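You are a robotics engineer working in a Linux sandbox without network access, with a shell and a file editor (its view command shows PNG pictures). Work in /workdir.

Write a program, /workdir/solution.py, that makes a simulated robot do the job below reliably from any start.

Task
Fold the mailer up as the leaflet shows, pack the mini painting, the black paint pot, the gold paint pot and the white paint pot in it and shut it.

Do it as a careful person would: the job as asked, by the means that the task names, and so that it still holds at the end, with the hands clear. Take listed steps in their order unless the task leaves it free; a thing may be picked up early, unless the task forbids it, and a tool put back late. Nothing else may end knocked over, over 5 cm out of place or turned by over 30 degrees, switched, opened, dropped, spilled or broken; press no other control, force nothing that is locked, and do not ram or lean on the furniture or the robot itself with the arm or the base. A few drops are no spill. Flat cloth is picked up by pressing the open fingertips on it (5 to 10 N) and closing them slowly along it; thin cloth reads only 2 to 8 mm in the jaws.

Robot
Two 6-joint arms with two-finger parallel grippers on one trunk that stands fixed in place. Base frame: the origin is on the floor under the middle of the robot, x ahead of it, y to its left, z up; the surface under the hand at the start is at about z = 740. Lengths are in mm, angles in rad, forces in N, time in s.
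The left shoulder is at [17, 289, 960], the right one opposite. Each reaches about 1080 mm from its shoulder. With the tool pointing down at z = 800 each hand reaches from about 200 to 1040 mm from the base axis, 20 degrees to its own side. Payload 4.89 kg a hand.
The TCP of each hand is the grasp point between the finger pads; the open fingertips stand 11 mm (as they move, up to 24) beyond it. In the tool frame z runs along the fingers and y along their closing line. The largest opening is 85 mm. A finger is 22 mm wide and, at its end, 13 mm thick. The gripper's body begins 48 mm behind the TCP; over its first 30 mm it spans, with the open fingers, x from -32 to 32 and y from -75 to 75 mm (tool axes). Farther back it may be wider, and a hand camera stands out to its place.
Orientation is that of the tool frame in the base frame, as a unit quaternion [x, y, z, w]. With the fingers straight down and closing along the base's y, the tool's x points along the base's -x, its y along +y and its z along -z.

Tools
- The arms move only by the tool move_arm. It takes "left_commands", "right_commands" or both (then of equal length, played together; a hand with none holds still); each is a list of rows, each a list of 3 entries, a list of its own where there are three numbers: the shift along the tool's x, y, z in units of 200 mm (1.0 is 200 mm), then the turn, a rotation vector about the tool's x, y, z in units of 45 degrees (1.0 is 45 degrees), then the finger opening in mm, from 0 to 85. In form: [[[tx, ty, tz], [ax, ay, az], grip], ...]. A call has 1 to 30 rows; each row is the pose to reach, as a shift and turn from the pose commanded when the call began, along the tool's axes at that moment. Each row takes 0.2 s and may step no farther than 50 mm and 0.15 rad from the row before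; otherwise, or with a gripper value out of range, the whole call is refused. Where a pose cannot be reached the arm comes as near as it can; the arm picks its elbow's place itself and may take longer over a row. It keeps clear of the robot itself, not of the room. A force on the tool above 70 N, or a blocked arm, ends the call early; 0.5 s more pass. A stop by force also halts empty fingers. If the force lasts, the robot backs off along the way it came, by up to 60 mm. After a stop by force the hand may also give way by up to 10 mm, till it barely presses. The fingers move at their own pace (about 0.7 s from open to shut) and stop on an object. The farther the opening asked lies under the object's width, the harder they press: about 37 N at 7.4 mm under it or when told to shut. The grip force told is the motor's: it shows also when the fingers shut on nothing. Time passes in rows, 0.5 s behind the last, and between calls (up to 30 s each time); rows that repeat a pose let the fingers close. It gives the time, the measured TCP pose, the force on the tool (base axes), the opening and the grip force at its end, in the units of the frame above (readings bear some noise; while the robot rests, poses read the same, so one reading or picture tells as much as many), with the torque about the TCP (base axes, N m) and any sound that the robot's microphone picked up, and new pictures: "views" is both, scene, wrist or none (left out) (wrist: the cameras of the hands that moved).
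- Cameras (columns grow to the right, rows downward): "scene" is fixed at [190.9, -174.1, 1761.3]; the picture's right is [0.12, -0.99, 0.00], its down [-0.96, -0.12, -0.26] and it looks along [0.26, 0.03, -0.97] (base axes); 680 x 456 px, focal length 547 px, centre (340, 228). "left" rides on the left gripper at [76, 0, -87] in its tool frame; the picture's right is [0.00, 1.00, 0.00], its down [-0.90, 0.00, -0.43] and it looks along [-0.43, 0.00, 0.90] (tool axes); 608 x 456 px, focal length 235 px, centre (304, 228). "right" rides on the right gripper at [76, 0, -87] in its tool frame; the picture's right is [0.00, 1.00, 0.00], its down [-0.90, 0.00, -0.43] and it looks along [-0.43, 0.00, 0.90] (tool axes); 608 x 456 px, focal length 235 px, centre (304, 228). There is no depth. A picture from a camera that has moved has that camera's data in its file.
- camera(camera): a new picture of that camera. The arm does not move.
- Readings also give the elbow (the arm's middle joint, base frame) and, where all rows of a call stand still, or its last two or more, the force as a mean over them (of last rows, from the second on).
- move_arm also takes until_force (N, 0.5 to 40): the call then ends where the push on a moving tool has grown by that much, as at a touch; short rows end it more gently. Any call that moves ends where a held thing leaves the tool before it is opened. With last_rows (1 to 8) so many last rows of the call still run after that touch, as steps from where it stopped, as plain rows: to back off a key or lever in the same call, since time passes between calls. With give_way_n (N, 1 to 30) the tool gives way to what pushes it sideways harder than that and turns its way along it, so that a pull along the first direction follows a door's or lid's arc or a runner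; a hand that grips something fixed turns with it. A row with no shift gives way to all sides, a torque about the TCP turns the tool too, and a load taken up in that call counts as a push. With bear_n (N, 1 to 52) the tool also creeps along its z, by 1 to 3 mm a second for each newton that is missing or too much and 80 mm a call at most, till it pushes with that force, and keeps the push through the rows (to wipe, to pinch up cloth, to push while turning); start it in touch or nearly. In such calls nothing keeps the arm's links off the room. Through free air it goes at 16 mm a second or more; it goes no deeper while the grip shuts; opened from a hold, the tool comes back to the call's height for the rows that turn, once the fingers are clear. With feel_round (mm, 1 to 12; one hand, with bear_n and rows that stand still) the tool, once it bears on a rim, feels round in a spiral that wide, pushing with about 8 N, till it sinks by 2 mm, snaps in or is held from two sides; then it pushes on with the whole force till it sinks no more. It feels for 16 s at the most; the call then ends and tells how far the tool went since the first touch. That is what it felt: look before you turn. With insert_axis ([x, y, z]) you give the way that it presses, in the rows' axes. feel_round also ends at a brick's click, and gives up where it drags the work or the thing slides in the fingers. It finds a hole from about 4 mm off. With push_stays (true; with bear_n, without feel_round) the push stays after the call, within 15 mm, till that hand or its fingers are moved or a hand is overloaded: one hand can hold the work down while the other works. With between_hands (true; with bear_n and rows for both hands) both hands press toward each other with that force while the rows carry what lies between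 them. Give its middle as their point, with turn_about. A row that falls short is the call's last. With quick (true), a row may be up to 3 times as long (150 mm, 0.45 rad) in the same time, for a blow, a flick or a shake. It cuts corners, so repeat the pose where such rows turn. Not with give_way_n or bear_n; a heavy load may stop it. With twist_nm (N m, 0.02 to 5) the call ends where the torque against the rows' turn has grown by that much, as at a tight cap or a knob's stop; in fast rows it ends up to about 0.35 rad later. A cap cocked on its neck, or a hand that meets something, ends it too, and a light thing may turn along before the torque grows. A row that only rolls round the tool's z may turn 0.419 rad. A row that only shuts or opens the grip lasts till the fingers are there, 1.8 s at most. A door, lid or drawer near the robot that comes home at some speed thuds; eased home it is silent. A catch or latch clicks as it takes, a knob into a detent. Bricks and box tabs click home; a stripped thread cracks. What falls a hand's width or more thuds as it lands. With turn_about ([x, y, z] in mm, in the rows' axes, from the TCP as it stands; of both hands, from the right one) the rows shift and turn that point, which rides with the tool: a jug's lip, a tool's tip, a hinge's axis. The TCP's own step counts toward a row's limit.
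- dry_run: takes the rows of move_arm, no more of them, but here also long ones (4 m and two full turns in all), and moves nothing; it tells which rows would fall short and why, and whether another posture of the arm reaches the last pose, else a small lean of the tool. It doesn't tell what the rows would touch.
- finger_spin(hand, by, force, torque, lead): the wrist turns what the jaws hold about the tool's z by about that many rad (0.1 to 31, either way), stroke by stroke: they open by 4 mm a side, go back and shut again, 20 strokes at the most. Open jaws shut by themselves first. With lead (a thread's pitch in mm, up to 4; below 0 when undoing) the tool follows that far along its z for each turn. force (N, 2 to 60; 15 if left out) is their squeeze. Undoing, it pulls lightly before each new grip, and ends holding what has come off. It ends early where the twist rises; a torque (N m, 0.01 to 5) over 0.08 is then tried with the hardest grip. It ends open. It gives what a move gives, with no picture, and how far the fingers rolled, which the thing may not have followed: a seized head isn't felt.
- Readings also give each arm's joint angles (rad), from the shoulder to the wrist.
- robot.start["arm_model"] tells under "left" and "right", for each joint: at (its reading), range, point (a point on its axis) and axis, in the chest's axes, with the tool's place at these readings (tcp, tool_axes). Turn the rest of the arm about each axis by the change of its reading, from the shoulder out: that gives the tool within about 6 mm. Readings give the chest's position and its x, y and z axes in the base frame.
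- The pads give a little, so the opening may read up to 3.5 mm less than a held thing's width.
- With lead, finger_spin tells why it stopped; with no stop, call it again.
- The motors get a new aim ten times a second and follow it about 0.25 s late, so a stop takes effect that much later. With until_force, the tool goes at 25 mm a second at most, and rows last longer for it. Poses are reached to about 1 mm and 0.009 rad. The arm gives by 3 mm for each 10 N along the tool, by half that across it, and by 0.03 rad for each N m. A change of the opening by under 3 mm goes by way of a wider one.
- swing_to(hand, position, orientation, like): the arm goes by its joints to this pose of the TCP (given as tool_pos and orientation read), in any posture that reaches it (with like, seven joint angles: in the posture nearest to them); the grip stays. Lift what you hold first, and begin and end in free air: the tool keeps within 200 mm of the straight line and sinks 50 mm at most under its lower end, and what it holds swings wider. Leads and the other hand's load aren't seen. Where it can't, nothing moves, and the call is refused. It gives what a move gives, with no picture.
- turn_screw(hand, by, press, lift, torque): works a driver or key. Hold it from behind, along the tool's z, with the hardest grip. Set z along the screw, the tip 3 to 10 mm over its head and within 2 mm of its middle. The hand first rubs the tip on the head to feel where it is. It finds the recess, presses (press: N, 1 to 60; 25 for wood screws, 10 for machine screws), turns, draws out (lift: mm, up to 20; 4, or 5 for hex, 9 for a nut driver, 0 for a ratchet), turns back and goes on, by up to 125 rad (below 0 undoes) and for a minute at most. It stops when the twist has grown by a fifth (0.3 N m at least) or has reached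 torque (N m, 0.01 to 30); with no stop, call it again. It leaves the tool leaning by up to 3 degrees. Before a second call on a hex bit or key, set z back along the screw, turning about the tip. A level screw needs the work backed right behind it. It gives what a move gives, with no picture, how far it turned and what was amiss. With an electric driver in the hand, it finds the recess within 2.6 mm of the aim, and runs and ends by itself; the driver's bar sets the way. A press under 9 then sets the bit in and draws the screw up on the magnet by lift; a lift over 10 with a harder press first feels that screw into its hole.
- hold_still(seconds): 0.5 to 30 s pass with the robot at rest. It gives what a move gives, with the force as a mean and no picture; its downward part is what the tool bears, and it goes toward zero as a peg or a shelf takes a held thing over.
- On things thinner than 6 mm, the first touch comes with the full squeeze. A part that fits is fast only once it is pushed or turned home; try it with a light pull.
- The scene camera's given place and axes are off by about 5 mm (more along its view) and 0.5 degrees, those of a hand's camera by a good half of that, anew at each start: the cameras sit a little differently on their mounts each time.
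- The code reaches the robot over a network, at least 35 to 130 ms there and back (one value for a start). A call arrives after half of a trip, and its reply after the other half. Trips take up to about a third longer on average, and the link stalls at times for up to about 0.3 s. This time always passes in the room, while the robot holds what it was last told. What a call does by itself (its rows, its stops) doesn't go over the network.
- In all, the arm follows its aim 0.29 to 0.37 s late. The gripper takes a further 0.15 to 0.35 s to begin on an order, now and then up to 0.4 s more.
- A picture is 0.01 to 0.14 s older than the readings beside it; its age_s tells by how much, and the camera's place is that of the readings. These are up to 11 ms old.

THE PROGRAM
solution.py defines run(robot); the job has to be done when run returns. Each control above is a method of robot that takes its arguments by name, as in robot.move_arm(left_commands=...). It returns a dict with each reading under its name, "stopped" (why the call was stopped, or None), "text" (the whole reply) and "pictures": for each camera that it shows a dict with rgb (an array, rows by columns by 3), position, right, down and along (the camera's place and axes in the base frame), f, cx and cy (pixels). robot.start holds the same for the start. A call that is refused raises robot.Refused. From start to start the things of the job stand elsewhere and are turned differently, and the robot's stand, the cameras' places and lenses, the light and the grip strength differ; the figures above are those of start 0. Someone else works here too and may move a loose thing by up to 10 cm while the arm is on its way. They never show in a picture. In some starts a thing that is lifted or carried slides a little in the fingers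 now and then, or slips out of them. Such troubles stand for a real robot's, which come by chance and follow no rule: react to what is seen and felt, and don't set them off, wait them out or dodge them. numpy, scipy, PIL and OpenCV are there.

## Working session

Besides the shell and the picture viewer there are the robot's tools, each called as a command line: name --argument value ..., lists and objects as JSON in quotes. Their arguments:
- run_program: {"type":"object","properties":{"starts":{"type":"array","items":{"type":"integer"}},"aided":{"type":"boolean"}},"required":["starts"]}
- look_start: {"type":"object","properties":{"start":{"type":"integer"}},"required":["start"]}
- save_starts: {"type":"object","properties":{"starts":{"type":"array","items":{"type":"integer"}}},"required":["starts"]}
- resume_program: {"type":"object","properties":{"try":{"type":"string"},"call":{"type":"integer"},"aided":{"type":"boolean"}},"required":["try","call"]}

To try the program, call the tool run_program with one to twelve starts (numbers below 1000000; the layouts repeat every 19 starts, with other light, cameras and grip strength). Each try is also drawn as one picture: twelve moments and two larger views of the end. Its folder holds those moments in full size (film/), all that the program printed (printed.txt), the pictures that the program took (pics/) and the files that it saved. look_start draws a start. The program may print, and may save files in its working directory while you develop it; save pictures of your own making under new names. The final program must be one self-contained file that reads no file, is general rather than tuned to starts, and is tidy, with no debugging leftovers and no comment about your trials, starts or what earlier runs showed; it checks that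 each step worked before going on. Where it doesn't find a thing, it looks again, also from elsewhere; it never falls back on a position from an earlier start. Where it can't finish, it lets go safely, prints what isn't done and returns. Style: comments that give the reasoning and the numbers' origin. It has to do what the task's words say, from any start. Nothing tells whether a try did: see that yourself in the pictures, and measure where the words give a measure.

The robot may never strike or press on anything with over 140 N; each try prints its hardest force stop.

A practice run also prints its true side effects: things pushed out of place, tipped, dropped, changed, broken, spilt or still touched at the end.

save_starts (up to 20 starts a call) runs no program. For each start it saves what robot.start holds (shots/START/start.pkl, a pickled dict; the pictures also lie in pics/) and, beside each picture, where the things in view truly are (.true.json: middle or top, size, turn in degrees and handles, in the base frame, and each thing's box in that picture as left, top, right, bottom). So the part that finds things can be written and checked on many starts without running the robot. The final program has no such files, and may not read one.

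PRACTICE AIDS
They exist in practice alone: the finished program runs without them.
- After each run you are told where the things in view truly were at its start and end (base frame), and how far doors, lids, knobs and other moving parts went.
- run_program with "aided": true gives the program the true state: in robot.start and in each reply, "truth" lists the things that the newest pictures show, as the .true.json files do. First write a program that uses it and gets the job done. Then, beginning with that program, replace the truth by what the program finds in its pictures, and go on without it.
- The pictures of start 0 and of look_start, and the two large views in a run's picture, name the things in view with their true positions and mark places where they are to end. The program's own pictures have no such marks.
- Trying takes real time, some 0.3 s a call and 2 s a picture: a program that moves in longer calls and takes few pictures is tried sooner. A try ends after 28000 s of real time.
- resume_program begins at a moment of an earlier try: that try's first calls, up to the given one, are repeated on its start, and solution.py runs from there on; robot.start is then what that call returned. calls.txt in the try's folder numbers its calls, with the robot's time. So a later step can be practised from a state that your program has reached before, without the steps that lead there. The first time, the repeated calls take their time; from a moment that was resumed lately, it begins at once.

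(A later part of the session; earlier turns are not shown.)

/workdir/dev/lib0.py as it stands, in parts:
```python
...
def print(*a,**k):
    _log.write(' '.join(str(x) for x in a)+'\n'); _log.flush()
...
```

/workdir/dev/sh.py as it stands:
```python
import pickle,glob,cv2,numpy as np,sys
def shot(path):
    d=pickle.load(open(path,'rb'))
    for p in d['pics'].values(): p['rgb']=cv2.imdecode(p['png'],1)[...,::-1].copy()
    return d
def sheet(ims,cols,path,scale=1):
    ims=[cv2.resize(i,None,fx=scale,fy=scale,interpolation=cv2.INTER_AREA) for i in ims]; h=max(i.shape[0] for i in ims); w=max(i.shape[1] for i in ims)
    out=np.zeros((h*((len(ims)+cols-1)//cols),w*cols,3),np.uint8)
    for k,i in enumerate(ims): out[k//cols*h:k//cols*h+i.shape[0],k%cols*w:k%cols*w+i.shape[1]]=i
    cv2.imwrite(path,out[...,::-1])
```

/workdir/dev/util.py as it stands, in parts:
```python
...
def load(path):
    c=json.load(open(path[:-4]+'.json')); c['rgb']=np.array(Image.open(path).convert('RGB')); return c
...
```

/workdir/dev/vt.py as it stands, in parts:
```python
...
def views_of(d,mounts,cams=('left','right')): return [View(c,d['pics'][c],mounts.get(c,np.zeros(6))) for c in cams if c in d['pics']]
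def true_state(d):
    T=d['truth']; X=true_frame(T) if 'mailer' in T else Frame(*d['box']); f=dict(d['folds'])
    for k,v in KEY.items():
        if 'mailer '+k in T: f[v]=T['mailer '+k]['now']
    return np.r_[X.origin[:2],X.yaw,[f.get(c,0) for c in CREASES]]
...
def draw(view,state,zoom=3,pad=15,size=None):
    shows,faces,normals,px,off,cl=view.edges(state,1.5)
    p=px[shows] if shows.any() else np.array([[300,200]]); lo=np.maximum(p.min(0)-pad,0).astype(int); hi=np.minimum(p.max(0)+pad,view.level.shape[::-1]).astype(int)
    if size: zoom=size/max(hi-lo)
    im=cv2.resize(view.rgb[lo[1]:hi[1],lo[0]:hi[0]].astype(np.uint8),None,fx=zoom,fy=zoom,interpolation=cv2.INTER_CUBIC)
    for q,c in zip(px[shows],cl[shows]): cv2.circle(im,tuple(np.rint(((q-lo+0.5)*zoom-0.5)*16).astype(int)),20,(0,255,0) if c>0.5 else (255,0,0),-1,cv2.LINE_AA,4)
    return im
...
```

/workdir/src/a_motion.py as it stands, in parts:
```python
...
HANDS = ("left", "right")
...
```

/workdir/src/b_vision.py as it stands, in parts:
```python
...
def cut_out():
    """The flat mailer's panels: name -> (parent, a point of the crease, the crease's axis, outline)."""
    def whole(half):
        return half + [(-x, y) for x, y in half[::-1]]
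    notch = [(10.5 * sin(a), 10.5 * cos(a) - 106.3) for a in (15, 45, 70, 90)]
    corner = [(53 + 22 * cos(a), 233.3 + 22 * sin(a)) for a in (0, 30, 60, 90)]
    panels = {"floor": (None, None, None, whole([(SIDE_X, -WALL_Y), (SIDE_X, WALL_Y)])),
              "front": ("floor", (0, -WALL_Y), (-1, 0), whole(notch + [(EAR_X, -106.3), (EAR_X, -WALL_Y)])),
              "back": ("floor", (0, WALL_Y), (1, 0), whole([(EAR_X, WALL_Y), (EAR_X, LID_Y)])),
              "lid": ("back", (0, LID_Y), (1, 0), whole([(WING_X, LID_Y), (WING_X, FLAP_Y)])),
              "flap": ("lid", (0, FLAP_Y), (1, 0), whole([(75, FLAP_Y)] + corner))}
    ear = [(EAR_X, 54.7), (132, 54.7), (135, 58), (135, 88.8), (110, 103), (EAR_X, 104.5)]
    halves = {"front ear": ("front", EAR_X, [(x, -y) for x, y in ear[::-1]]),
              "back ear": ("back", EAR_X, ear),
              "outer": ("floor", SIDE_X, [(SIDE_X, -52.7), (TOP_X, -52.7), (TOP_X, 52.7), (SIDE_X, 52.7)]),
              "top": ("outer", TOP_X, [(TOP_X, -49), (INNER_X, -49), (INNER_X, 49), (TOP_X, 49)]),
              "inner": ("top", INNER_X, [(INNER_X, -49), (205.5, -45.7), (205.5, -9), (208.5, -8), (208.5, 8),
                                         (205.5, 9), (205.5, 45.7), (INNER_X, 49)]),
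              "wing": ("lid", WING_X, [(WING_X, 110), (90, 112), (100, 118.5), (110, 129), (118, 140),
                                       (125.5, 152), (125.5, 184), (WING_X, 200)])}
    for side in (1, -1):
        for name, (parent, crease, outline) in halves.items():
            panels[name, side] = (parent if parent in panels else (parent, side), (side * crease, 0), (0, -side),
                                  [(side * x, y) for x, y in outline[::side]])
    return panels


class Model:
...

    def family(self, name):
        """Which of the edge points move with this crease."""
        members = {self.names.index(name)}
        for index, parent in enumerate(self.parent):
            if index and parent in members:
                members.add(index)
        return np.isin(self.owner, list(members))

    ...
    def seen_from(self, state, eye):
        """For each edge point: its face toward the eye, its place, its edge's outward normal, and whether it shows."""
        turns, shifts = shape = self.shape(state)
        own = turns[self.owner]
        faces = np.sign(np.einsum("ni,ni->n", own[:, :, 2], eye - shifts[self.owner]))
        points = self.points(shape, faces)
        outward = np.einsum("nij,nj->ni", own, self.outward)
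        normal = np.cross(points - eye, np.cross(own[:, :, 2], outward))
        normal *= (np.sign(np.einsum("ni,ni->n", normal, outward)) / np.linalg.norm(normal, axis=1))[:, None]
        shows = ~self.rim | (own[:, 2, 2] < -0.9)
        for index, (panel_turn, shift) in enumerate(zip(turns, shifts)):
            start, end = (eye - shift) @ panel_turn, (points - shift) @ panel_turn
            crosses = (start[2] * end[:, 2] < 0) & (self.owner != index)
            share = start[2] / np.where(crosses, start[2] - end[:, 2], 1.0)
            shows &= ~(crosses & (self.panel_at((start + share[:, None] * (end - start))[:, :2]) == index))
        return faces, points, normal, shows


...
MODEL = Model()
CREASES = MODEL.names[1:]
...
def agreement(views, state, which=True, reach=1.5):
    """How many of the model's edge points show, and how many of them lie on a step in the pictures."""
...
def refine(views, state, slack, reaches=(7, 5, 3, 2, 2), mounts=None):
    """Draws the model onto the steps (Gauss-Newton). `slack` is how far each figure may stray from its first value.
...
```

View /workdir/tmp/a.png

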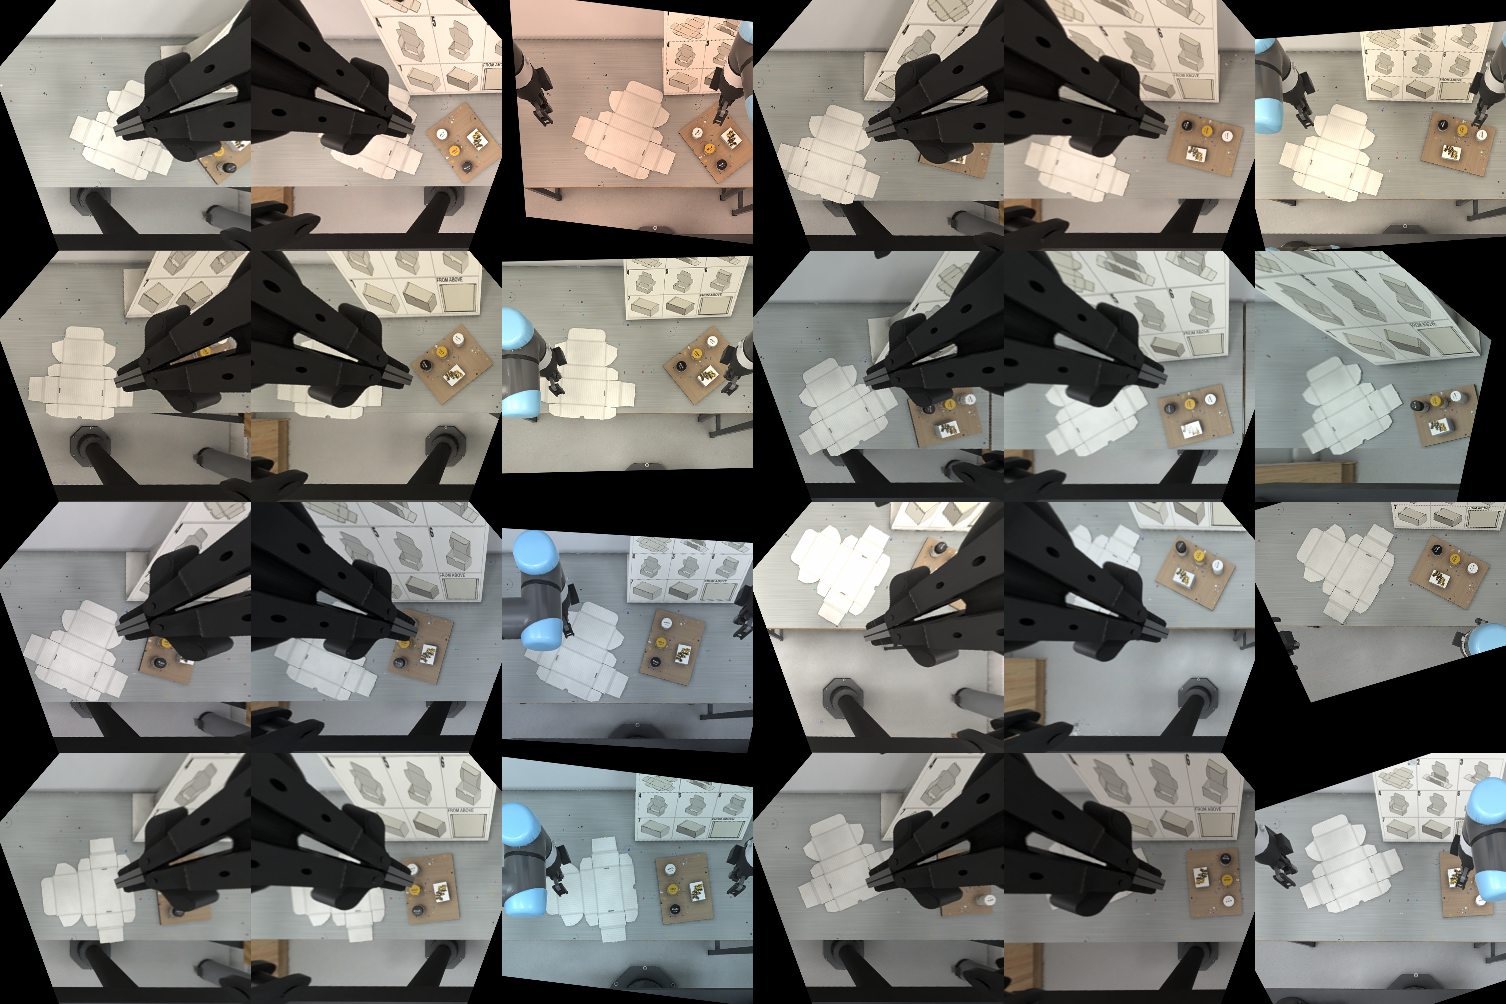

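```bash
cd /workdir; grep -n "fold_wing\|shut\|SOUND\|STOP" runs/040_start53/log.txt | cut -c1-170 | sed -n '1,200p' | grep -v "arrive" | tail -62; echo; tail -32 runs/039_start32/log.txt | cut -c1-170
```

```text
153:   SOUND 208 heard: click
166:   STOP 222 stopped in row 2 (right hand): the held thing left the tool; the commanded pose is now the measured one
167:   SOUND 222 heard: click
220:   STOP 283 stopped in row 1 (left hand): the held thing left the tool; the commanded pose is now the measured one
266:520s #333 fold_wing:702  | l[  0 -53  77] g26.1
267:521s #334 fold_wing:703  | l[  9 -52  37] g26.1
268:523s #335 fold_wing:704 mail@[513 301 742]-88t0 mini@[-47  26  12]2t0 | l[  9 -52  37] g3.2
269:524s #336 fold_wing:705  | r[114 115 117] g46.2
270:528s #337 fold_wing:706 Lid=5 rw=82 | r[ 90  45 117] g46.2 F[ 2  1 -1]
271:529s #338 fold_wing:707 Lid=2 T=41 rw=126 | r[ 67  43 118] g46.2 F[2 0 0]
272:531s #339 fold_wing:708 Lid=-1 rw=151 mini@[-48  24  12]2t0 | r[ 51  45 117] g21.9
273:539s #341 fold_wing:710 B=89 | r[190  34 117] g46.2
274:540s #342 fold_wing:711 mini@[-46  25  11]2t0 | l[ 10 -52  37] g24.0
275:543s #343 fold_wing:712 rw=88 | l[-192  -97   99] g26.2
277:  SEE 47 look:275<fold_wing moved 0 
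281:554s #353 fold_wing:702  | r[  2 -50  78] g26.1
282:555s #354 fold_wing:703  | r[-10 -51  39] g26.1
283:556s #355 fold_wing:704 gold@[-41 -19  15]-83t0 whit@[ 17 -19  15]-75t0 | r[-10 -51  39] g2.7
284:558s #356 fold_wing:705  | l[-115  113  115] g46.0
285:562s #357 fold_wing:706 Lid=5 lw=82 mini@[-46  26  13]2t1 | l[-91  46 115] g46.0 F[-2  0 -2]
286:563s #358 fold_wing:707 Lid=2 lw=126 | l[-66  44 115] g46.6 F[-2 -1  0]
287:565s #359 fold_wing:708 Lid=-0 lw=149 | l[-52  45 116] g22.5
288:573s #361 fold_wing:710  | l[-190   35  115] g46.4
289:574s #362 fold_wing:711 mini@[-47  26  11]2t0 | r[-10 -51  39] g24.0
290:577s #363 fold_wing:712 lw=88 | r[189 -97  95] g26.1
292:  SEE 49 look:275<fold_wing moved 1 
296:586s #373 shut:720  | r[ 93 -13  78] g49.7
300:593s #377 shut:722  | l[-10  28 156] g85.1
301:596s #378 shut:723 B=91 Lid=49 | l[-11 -53 128] g85.1 F[0 1 2]
302:598s #379 shut:724  | l[-11 -39 120] g56.3 F[-1  1  2]
303:599s #380 shut:726  | l[-10 -38 114] g56.8 F[1 2 1]
304:600s #381 shut:726 T=52 | l[-11 -36 108] g56.3
305:602s #382 shut:726 T=66 | l[-10 -32 102] g56.3
306:603s #383 shut:726 T=80 | l[-10 -26  96] g56.6 F[ 0 -2  2]
307:604s #384 shut:726 T=97 | l[-11 -18  90] g56.6 F[ 1 -2  2]
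308:605s #385 shut:726 T=106 | l[-11 -13  87] g57.4 F[ 0 -2  2]
309:607s #386 shut:726 T=114 blac@[22 25 15]-92t0 whit@[ 15 -20  15]-75t0 | l[-11  -8  84] g57.7 F[ 1 -2  4]
310:608s #387 shut:728 Lid=52 | l[-11 -10  80] g57.7 F[ 1 -1  3]
311:609s #388 shut:728 Lid=56 T=111 | l[-11 -12  76] g58.5 F[2 4 4]
312:610s #389 shut:728 Lid=60 T=109 | l[-11 -15  73] g58.5 F[1 3 4]
313:612s #390 shut:729 Lid=68 T=63 mail@[513 303 741]-88t0 gold@[-43 -20  15]-83t0 | l[-11 -31  74] g85.3 F[1 3 3]
314:614s #391 shut:730 Lid=79 | l[-11 -31  69] g86.2 F[-3  4 10]
315:   STOP 392 stopped in row 5 (left hand): the held thing left the tool; the commanded pose is now the measured one
316:616s #393 shut:731 B=89 Lid=47 T=138 | l[-11  -3  94] g32.4 F[-3 -1 30]
317:617s #394 shut:732 Lid=72 T=114 | l[-11 -21  74] g41.6 F[-3 -1 20]
318:619s #395 shut:733 Lid=84 T=110 | l[-11 -22  70] g33.9 F[ 0 -5 12]
319:626s #397 shut:735 Lid=76 T=117 mail@[515 303 742]-88t0 mini@[-48  27  12]2t0 blac@[22 27 15]-92t0 gold@[-43 -18  15]-83t0 whit@[ 15 -18  15]-75t0 | l[-11 -22  82] g2
320:627s #398 shut:736 mail@[515 303 743]-88t2 mini@[-48  28  12]2t2 blac@[22 28 16]-92t2 gold@[-43 -18  17]-83t2 whit@[ 15 -17  17]-75t2 | r[ 94  -9 116] g50.3
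322:  SEE 51 look:275<shut moved 125 
326:638s #408 shut:720 mail@[444 410 808]-50t2 mini@[-50  26  79]40t2 blac@[20 30 83]-53t2 gold@[-44 -19  80]-45t2 whit@[ 14 -18  81]-37t2 | r[98 -9 93] g50.5 F[ 2 -1 -1]

373s #3 press: F=90 B=90 Lid=1 T=38 lw=90 rw=90 @[505 306 741]-90.0 t0 | r tip[ 94.6 -12.   54.8] err[ 0.1 -0.1  3.9] F[ 0.4 -1.1  6.2] g50.1
374s #4 press: F=90 B=90 Lid=1 T=38 lw=90 rw=90 @[505 307 741]-90.0 t0 | r tip[ 93.5 -12.1  54.6] err[ 0.3  0.2 12.5] F[ 4.9 -1.3 22.1] g50.9
377s #5 behind lid: F=90 B=90 Lid=1 T=38 lw=90 rw=90 @[505 307 741]-90.0 t0 | l tip[ -8.5  25.2 154. ] err[ 1.5 -1.6  1. ] F[ 0.5 -0.7 -0.1] g84.9
382s #7 narrowed: F=90 B=91 Lid=52 T=38 lw=90 rw=90 @[505 307 741]-90.0 t0 | l tip[ -9.3 -41.2 117.8] err[ 0.8 -1.5  1.3] F[0.1 0.5 2.1] g56.5
383s #8 flap 40: F=90 B=91 Lid=52 T=38 lw=90 rw=90 @[505 307 741]-90.0 t0 | l tip[ -9.2 -39.6 111.2] err[ 0.9 -1.6  0.9] F[-0.7  1.2  2.1] g56.5
384s #9 flap 55: F=90 Lid=52 T=49 lw=90 rw=90 @[505 307 741]-90.0 t0 | l tip[ -9.3 -37.2 105.5] err[ 0.7 -1.3  1.2] F[0.5 0.8 1.5] g56.5
386s #10 flap 70: F=90 Lid=52 T=63 lw=90 rw=90 @[505 307 741]-90.0 t0 | l tip[ -9.3 -33.5  99.1] err[ 0.8 -1.5  1. ] F[ 0.8 -0.7  0.5] g56.5
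387s #11 flap 85: F=90 Lid=52 T=78 lw=90 rw=90 @[505 307 741]-90.0 t0 | l tip[ -9.3 -28.   93. ] err[ 0.7 -2.   1.2] F[-0.7 -1.8  1.8] g56.6
388s #12 flap 100: F=90 B=91 Lid=52 T=94 lw=90 rw=90 @[505 307 741]-90.0 t0 | l tip[ -9.5 -20.1  87.1] err[ 0.5 -2.   1.2] F[-0.1 -3.8  4. ] g57.4
390s #13 flap 110: F=90 B=91 Lid=52 T=104 lw=90 rw=90 @[506 307 741]-90.0 t0 | l tip[ -9.3 -14.   85. ] err[ 0.8 -1.9  2.7] F[-1.6 -3.4  6.3] g58.4
392s #14 flap 118: F=90 B=91 Lid=52 T=117 lw=90 rw=90 @[506 307 741]-90.0 t0 | l tip[-9.4 -7.7 82.7] err[ 0.6 -0.9  2.9] F[-0.5 -0.4  6.7] g59.3
393s #15 lid 58: F=90 B=91 Lid=57 T=115 lw=90 rw=90 @[506 307 741]-90.0 t0 | l tip[ -9.2 -11.   78.2] err[ 0.9 -1.   3.3] F[-2.7 -0.9  5.7] g58.6
394s #16 lid 64: F=90 B=91 Lid=62 T=112 lw=90 rw=90 @[506 307 741]-90.0 t0 | l tip[ -9.1 -13.6  73.8] err[ 1.  -0.5  3.2] F[-1.9 -1.5  7.2] g58.1
396s #17 lid 70: F=90 B=91 Lid=67 T=107 lw=90 rw=90 @[506 307 741]-90.0 t0 | l tip[ -9.4 -17.1  70.2] err[ 0.7 -1.1  3.2] F[-0.5 -1.1  5.2] g58.1
398s #21 opened: F=90 B=91 Lid=72 T=103 lw=90 rw=90 @[505 308 741]-90.0 t0 | l tip[ -9.6 -32.1  71.9] err[0.4 0.1 2.1] F[-0.1  4.   3.9] g85.9
399s #25 lid 90: F=89 B=91 Lid=91 T=88 lw=90 rw=90 @[505 308 741]-90.0 t0 | l tip[ -9.7 -33.7  64. ] err[ 0.4 -0.8  2.2] F[-1.1  1.5  5.1] g85.1
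401s #29 lifted: F=89 B=91 Lid=91 T=88 lw=90 @[505 308 741]-90.0 t0 | l tip[-9.1 -7.7 85.9] err[ 1.  -2.4  1. ] F[-0.3  0.3  0.2] g0.0
415s #35 lid home: F=89 B=91 Lid=92 T=88 lw=90 @[505 308 741]-90.0 t0 | l tip[ -8.8 -23.5  54.1] err[ 1.3 -1.1 -0.1] F[-0.4  0.2  3. ] g0.0
417s #39 off 15: F=89 B=91 Lid=92 T=88 lw=90 rw=90 @[506 308 741]-90.0 t0 | l tip[ -8.8 -23.2  68.3] err[ 1.3 -0.8 -0.9] F[ 0.  -0.1 -0.1] g0.0
420s #44 off: F=89 B=91 Lid=92 T=88 lw=90 rw=90 @[506 308 741]-90.0 t0 | l tip[ -8.9 -22.2 159. ] err[ 1.2  0.2 -0.2] F[ 0.  -0.4 -0.6] g0.0
440s #48 later: F=89 B=91 Lid=92 T=88 lw=90 rw=90 @[506 308 741]-90.0 t0 | l tip[ -8.9 -22.2 159. ] err[ 1.2  0.2 -0.2] F[-0.  0. -0.] g0.0
443s #52 after: F=89 B=91 Lid=92 T=88 rw=90 @[506 308 741]-90.0 t0
```

```bash
cd /workdir; grep -h "stopped" runs/04*/printed.txt runs/04*/calls.txt 2>/dev/null | cut -c1-260 | sed 's/[0-9]\+/N/g' | sort | uniq -c | sort -rn | head; grep -h "STOP" runs/0[34]*/log.txt | sed 's/[0-9]\+/N/g' | sort | uniq -c | sort -rn | head; head -5 runs/040_start53/calls.txt | cut -c1-300; grep -rh "row's line" runs/*/printed.txt runs/*/log.txt | cut -c1-330 | head -3; python3 - <<'E'
import pickle
d=pickle.load(open('/workdir/shots/0/start.pkl','rb')); print(d.keys()); print(d['text'][:300]); print({k:v for k,v in d['pictures']['left'].items() if k!='rgb'})
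E
```

```text
     13    STOP N stopped in row N (left hand): the held thing left the tool; the commanded pose is now the measured one
      6    STOP N stopped in row N (right hand): the held thing left the tool; the commanded pose is now the measured one
      5    STOP N stopped in row N (left hand): the force on the tool passed its limit at N N (the readings are from after the stop); th
      1    STOP N stopped in row N (right hand): the force on the tool passed its limit at N N (the readings are from after the stop); t
      1    STOP N stopped in row N (left hand): the force on the tool passed its limit at N N (the readings are from after the stop); the
1 2.9 s move_arm
2 3.0 s camera
3 3.1 s camera
4 3.1 s camera
5 6.9 s move_arm
STOP stopped in row 6 (right hand): the force on the tool changed by as much as was asked; the commanded pose now lies on the row's line, as far along as the tool got
STOP stopped in row 7 (left hand): the force on the tool changed by as much as was asked; the commanded pose now lies on the row's line, as far along as the tool got
STOP stopped in row 4 (left hand): the force on the tool changed by as much as was asked; the commanded pose now lies on the row's line, as far along as the tool got
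dict_keys(['stopped', 'text', 'clock', 'left_tool_pos', 'left_orientation', 'left_wrist_force', 'left_wrist_torque', 'left_finger_gap', 'left_gripper_force', 'left_joint angles', 'left_elbow', 'right_tool_pos', 'right_orientation', 'right_wrist_force', 'right_wrist_torque', 'right_finger_gap', 'right_gripper_force', 'right_joint angles', 'right_elbow', 'chest position', 'chest axes', 'pictures', 'arm_model'])
clock: 0.0
left_tool_pos: [547.5, 120.3, 1015.2]
left_orientation: [-0.001, 1.0, 0.0, 0.0]
left_wrist_force: [0.5, 0.7, 0.1]
left_wrist_torque: [0.01, 0.01, -0.03]
left_finger_gap: 85.4
left_gripper_force: 0.1
left_joint angles: [0.316, 0.197, 0.0, 1.684, 1.881, 1.571, 0.316]
left_elbow: [135.2, 389
{'position': array([ 470.7,  120.9, 1102.3]), 'right': array([-1.3e-03,  1.0e+00, -8.0e-04]), 'down': array([0.9027, 0.0015, 0.4302]), 'along': array([ 4.302e-01, -2.000e-04, -9.027e-01]), 'f': 234.8, 'cx': 304.0, 'cy': 228.0, 'age_s': 0.04}
```

```bash
cd /workdir; sed -n '225,262p' runs/040_start53/log.txt | cut -c1-200
```

```text
459s #288 pack:656  | r[200 -45 131] g84.7
461s #289 pick:609  | r[379  20 174] g84.7
  SIGHT 37 gold paint pot True moved 0 
462s #291 pick:613  | r[378  40  74] g57.9
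  SIGHT 38 gold paint pot True moved 0 
464s #293 pick:617  | r[379  39  41] g57.9
465s #294 pick:618  | r[379  39  19] g57.9
467s #295 pick:620  | r[379  40  16] g39.2
472s #296 put_in:629 gold@[-30 -24  85]-83t0 | r[-30 -26  84] g39.2
  SIGHT 39 gold paint pot True moved 414 
474s #298 put_in:632 gold@[-28 -25  47]-83t0 | r[-28 -26  46] g39.2
476s #299 put_in:634 gold@[-30 -24  24]-83t1 | r[-30 -26  23] g39.2 F[ 2 -1  2]
477s #300 put_in:635 blac@[32 27 15]-92t0 gold@[-31 -20  24]-83t1 | r[-31 -21  22] g39.2 F[ 0 -1  2]
479s #301 put_in:636 gold@[-31 -21  15]-83t0 | r[-31 -21  22] g45.0
480s #302 put_in:637  | r[-31 -20  49] g45.0
482s #303 pack:654  | r[ 11 -45 135] g84.8
  SIGHT 40 gold paint pot True moved 3 
483s #305 pack:656  | r[201 -43 133] g84.8
486s #306 pick:609  | r[370 100 175] g84.8
  SIGHT 41 white paint pot True moved 0 
487s #308 pick:613  | r[366 119  77] g58.9
  SIGHT 42 white paint pot True moved 0 
489s #310 pick:617  | r[365 118  44] g58.9
490s #311 pick:618  | r[367 119  21] g58.9
492s #312 pick:620 whit@[366 119  18]-73t0 | r[367 119  18] g39.1
497s #313 put_in:629 whit@[ 28 -24  89]-74t0 | r[ 28 -23  89] g39.1
  SIGHT 43 white paint pot True moved 369 
499s #315 put_in:632 whit@[ 27 -25  52]-74t0 | r[ 28 -24  52] g39.1
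501s #316 put_in:634 whit@[ 27 -24  20]-74t0 | r[ 27 -23  21] g39.1
502s #317 put_in:635 whit@[ 28 -19  19]-74t0 | r[ 28 -18  20] g39.1
504s #318 put_in:636 whit@[ 26 -19  15]-75t0 | r[ 28 -18  20] g43.6
505s #319 put_in:637  | r[ 27 -18  49] g43.9
507s #320 pack:654  | r[ 10 -45 136] g84.4
  SIGHT 44 white paint pot True moved 5 
508s #322 pack:656  | r[200 -46 133] g84.4
509s #323 pack_all:667  | l[-106  -19   80] g50.0
513s #324 look:274  | l[-140  -41  224] g0.1 | r[141 -38 225] g0.0
  SEE 45 look:275<pack_all moved 9 
```

```bash
cd /workdir; python3 - <<'E'
import re
p='/workdir/src/b_vision.py'; s=open(p).read()
s=s.replace('''        shows = ~self.rim | (own[:, 2, 2] < -0.9)
''','''        shows = ~self.rim | (own[:, 2, 2] < -0.9)
        # What lies tight against other card shows no edge: the ears and inner wall of a rolled side.
        for side in (1, -1):
            if state[3 + CREASES.index(("inner", side))] > 60:
                shows &= ~self.of(("inner", side), ("front ear", side), ("back ear", side))
''')
s=s.replace('''    def family(self, name):''','''    def of(self, *names):
        return np.isin(self.owner, [self.names.index(name) for name in names])

    def family(self, name):''')
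open(p,'w').write(s)
E
cat > /tmp/t2.py <<'E'
exec(open('/workdir/dev/vt.py').read())
R='/workdir/runs/040_start53/shot%03d.pkl'
mounts={h:np.zeros(6) for h in HANDS}
V=sum([views_of(shot(R%n),mounts) for n in (7,8,9)],[]); t=true_state(shot(R%7))
s=refine(V,t,np.r_[50,50,20,np.full(16,0.3)],mounts=mounts,reaches=(7,5,4,3,2,2,2))
pickle.dump(mounts,open('/workdir/tmp/m53.pkl','wb'))
for n,cs in ((11,['front']),(12,['front']),(13,['flap']),(15,['back','flap']),(17,['back','front']),(18,[('back ear',1),('front ear',1),('back ear',-1)]),(21,[('back ear',-1),('front ear',-1)]),(22,[('outer',-1)]),(23,[('inner',-1)]),(24,[('outer',1)]),(26,[('inner',1),('inner',-1),'lid','flap']),(47,[('wing',1),('wing',-1)]),(49,[('wing',1),('wing',-1),'lid'])):
    d=shot(R%n); V=views_of(d,mounts); t=true_state(d)
    s=refine(V,t,np.r_[50,50,20,np.where(np.abs(t[3:])>5,3,1.5)])
    for c in cs:
        i=3+CREASES.index(c); A=np.arange(-12.,112,2); M=[]; t0=time.time()
        for a in A:
            u=s.copy(); u[i]=a; M.append(agreement(V,u,MODEL.family(c)))
        M=np.array(M); m=M[:,1]-0.4*M[:,0]; b=m.argmax(); far=np.abs(A-A[b])>12; b2=np.flatnonzero(far)[m[far].argmax()]
        print(n,c,f"true {t[i]:.0f} best {A[b]:.0f} ({M[b,1]:.0f}/{M[b,0]:.0f}) next {A[b2]:.0f} ({M[b2,1]:.0f}/{M[b2,0]:.0f}) median ratio {np.median(M[:,1]/(M[:,0]+.1)):.2f} {time.time()-t0:.1f}s")
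E
python3 /tmp/t2.py
```

```text
11 front true 84 best 84 (75/133) next 64 (55/136) median ratio 0.09 0.9s
12 front true 84 best 72 (4/9) next 86 (4/10) median ratio 0.17 0.7s
13 flap true 48 best 46 (75/77) next 60 (42/77) median ratio 0.16 0.9s
15 back true 87 best 86 (89/187) next 100 (33/179) median ratio 0.09 0.6s
15 flap true 48 best 48 (28/34) next 34 (14/40) median ratio 0.22 0.6s
17 back true 84 best 84 (100/119) next 68 (37/120) median ratio 0.22 0.6s
17 front true 84 best 84 (66/113) next 70 (14/98) median ratio 0.09 0.6s
18 ('back ear', 1) true 98 best 100 (20/38) next 56 (11/38) median ratio 0.17 0.6s
18 ('front ear', 1) true 96 best 0 (27/43) next 96 (13/27) median ratio 0.10 0.6s
18 ('back ear', -1) true -12 best -12 (19/21) next 2 (5/25) median ratio 0.07 0.6s
21 ('back ear', -1) true 97 best 98 (17/36) next 56 (8/37) median ratio 0.09 0.6s
21 ('front ear', -1) true 99 best -6 (14/27) next 96 (13/27) median ratio 0.13 0.6s
22 ('outer', -1) true 42 best 40 (66/75) next 104 (21/64) median ratio 0.11 0.9s
23 ('inner', -1) true 102 best 62 (0/0) next 76 (0/0) median ratio 0.10 0.6s
24 ('outer', 1) true 42 best 40 (65/67) next 74 (28/67) median ratio 0.14 0.6s
26 ('inner', 1) true 92 best -12 (34/54) next 62 (0/0) median ratio 0.20 0.6s
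26 ('inner', -1) true 98 best -6 (33/54) next 62 (0/0) median ratio 0.17 0.7s
26 lid true 2 best 0 (51/53) next 14 (9/74) median ratio 0.12 0.7s
26 flap true 49 best -12 (0/0) next 2 (0/0) median ratio 0.00 0.7s
47 ('wing', 1) true 88 best 88 (10/20) next 52 (8/17) median ratio 0.06 0.6s
47 ('wing', -1) true 0 best 0 (30/33) next 80 (16/21) median ratio 0.23 0.6s
49 ('wing', 1) true 88 best 94 (8/12) next 42 (8/22) median ratio 0.03 0.6s
49 ('wing', -1) true 88 best 74 (10/15) next 88 (11/21) median ratio 0.09 0.6s
49 lid true 1 best 2 (21/34) next -12 (2/11) median ratio 0.18 0.6s
```

```bash
cd /workdir; cat > /tmp/t3.py <<'E'
exec(open('/workdir/dev/vt.py').read())
R='/workdir/runs/040_start53/shot%03d.pkl'
mounts=pickle.load(open('/workdir/tmp/m53.pkl','rb')); ims=[]
for n,k in ((18,1),(21,0),(26,1),(49,0),(49,1),(11,0)):
    d=shot(R%n); V=views_of(d,mounts); t=true_state(d)
    s=refine(V,t,np.r_[50,50,20,np.where(np.abs(t[3:])>5,3,1.5)])
    ims.append(draw(V[k],s,size=600))
sheet(ims,3,'/workdir/tmp/a.png')
E
python3 /tmp/t3.py
```

```text
(no output)
```

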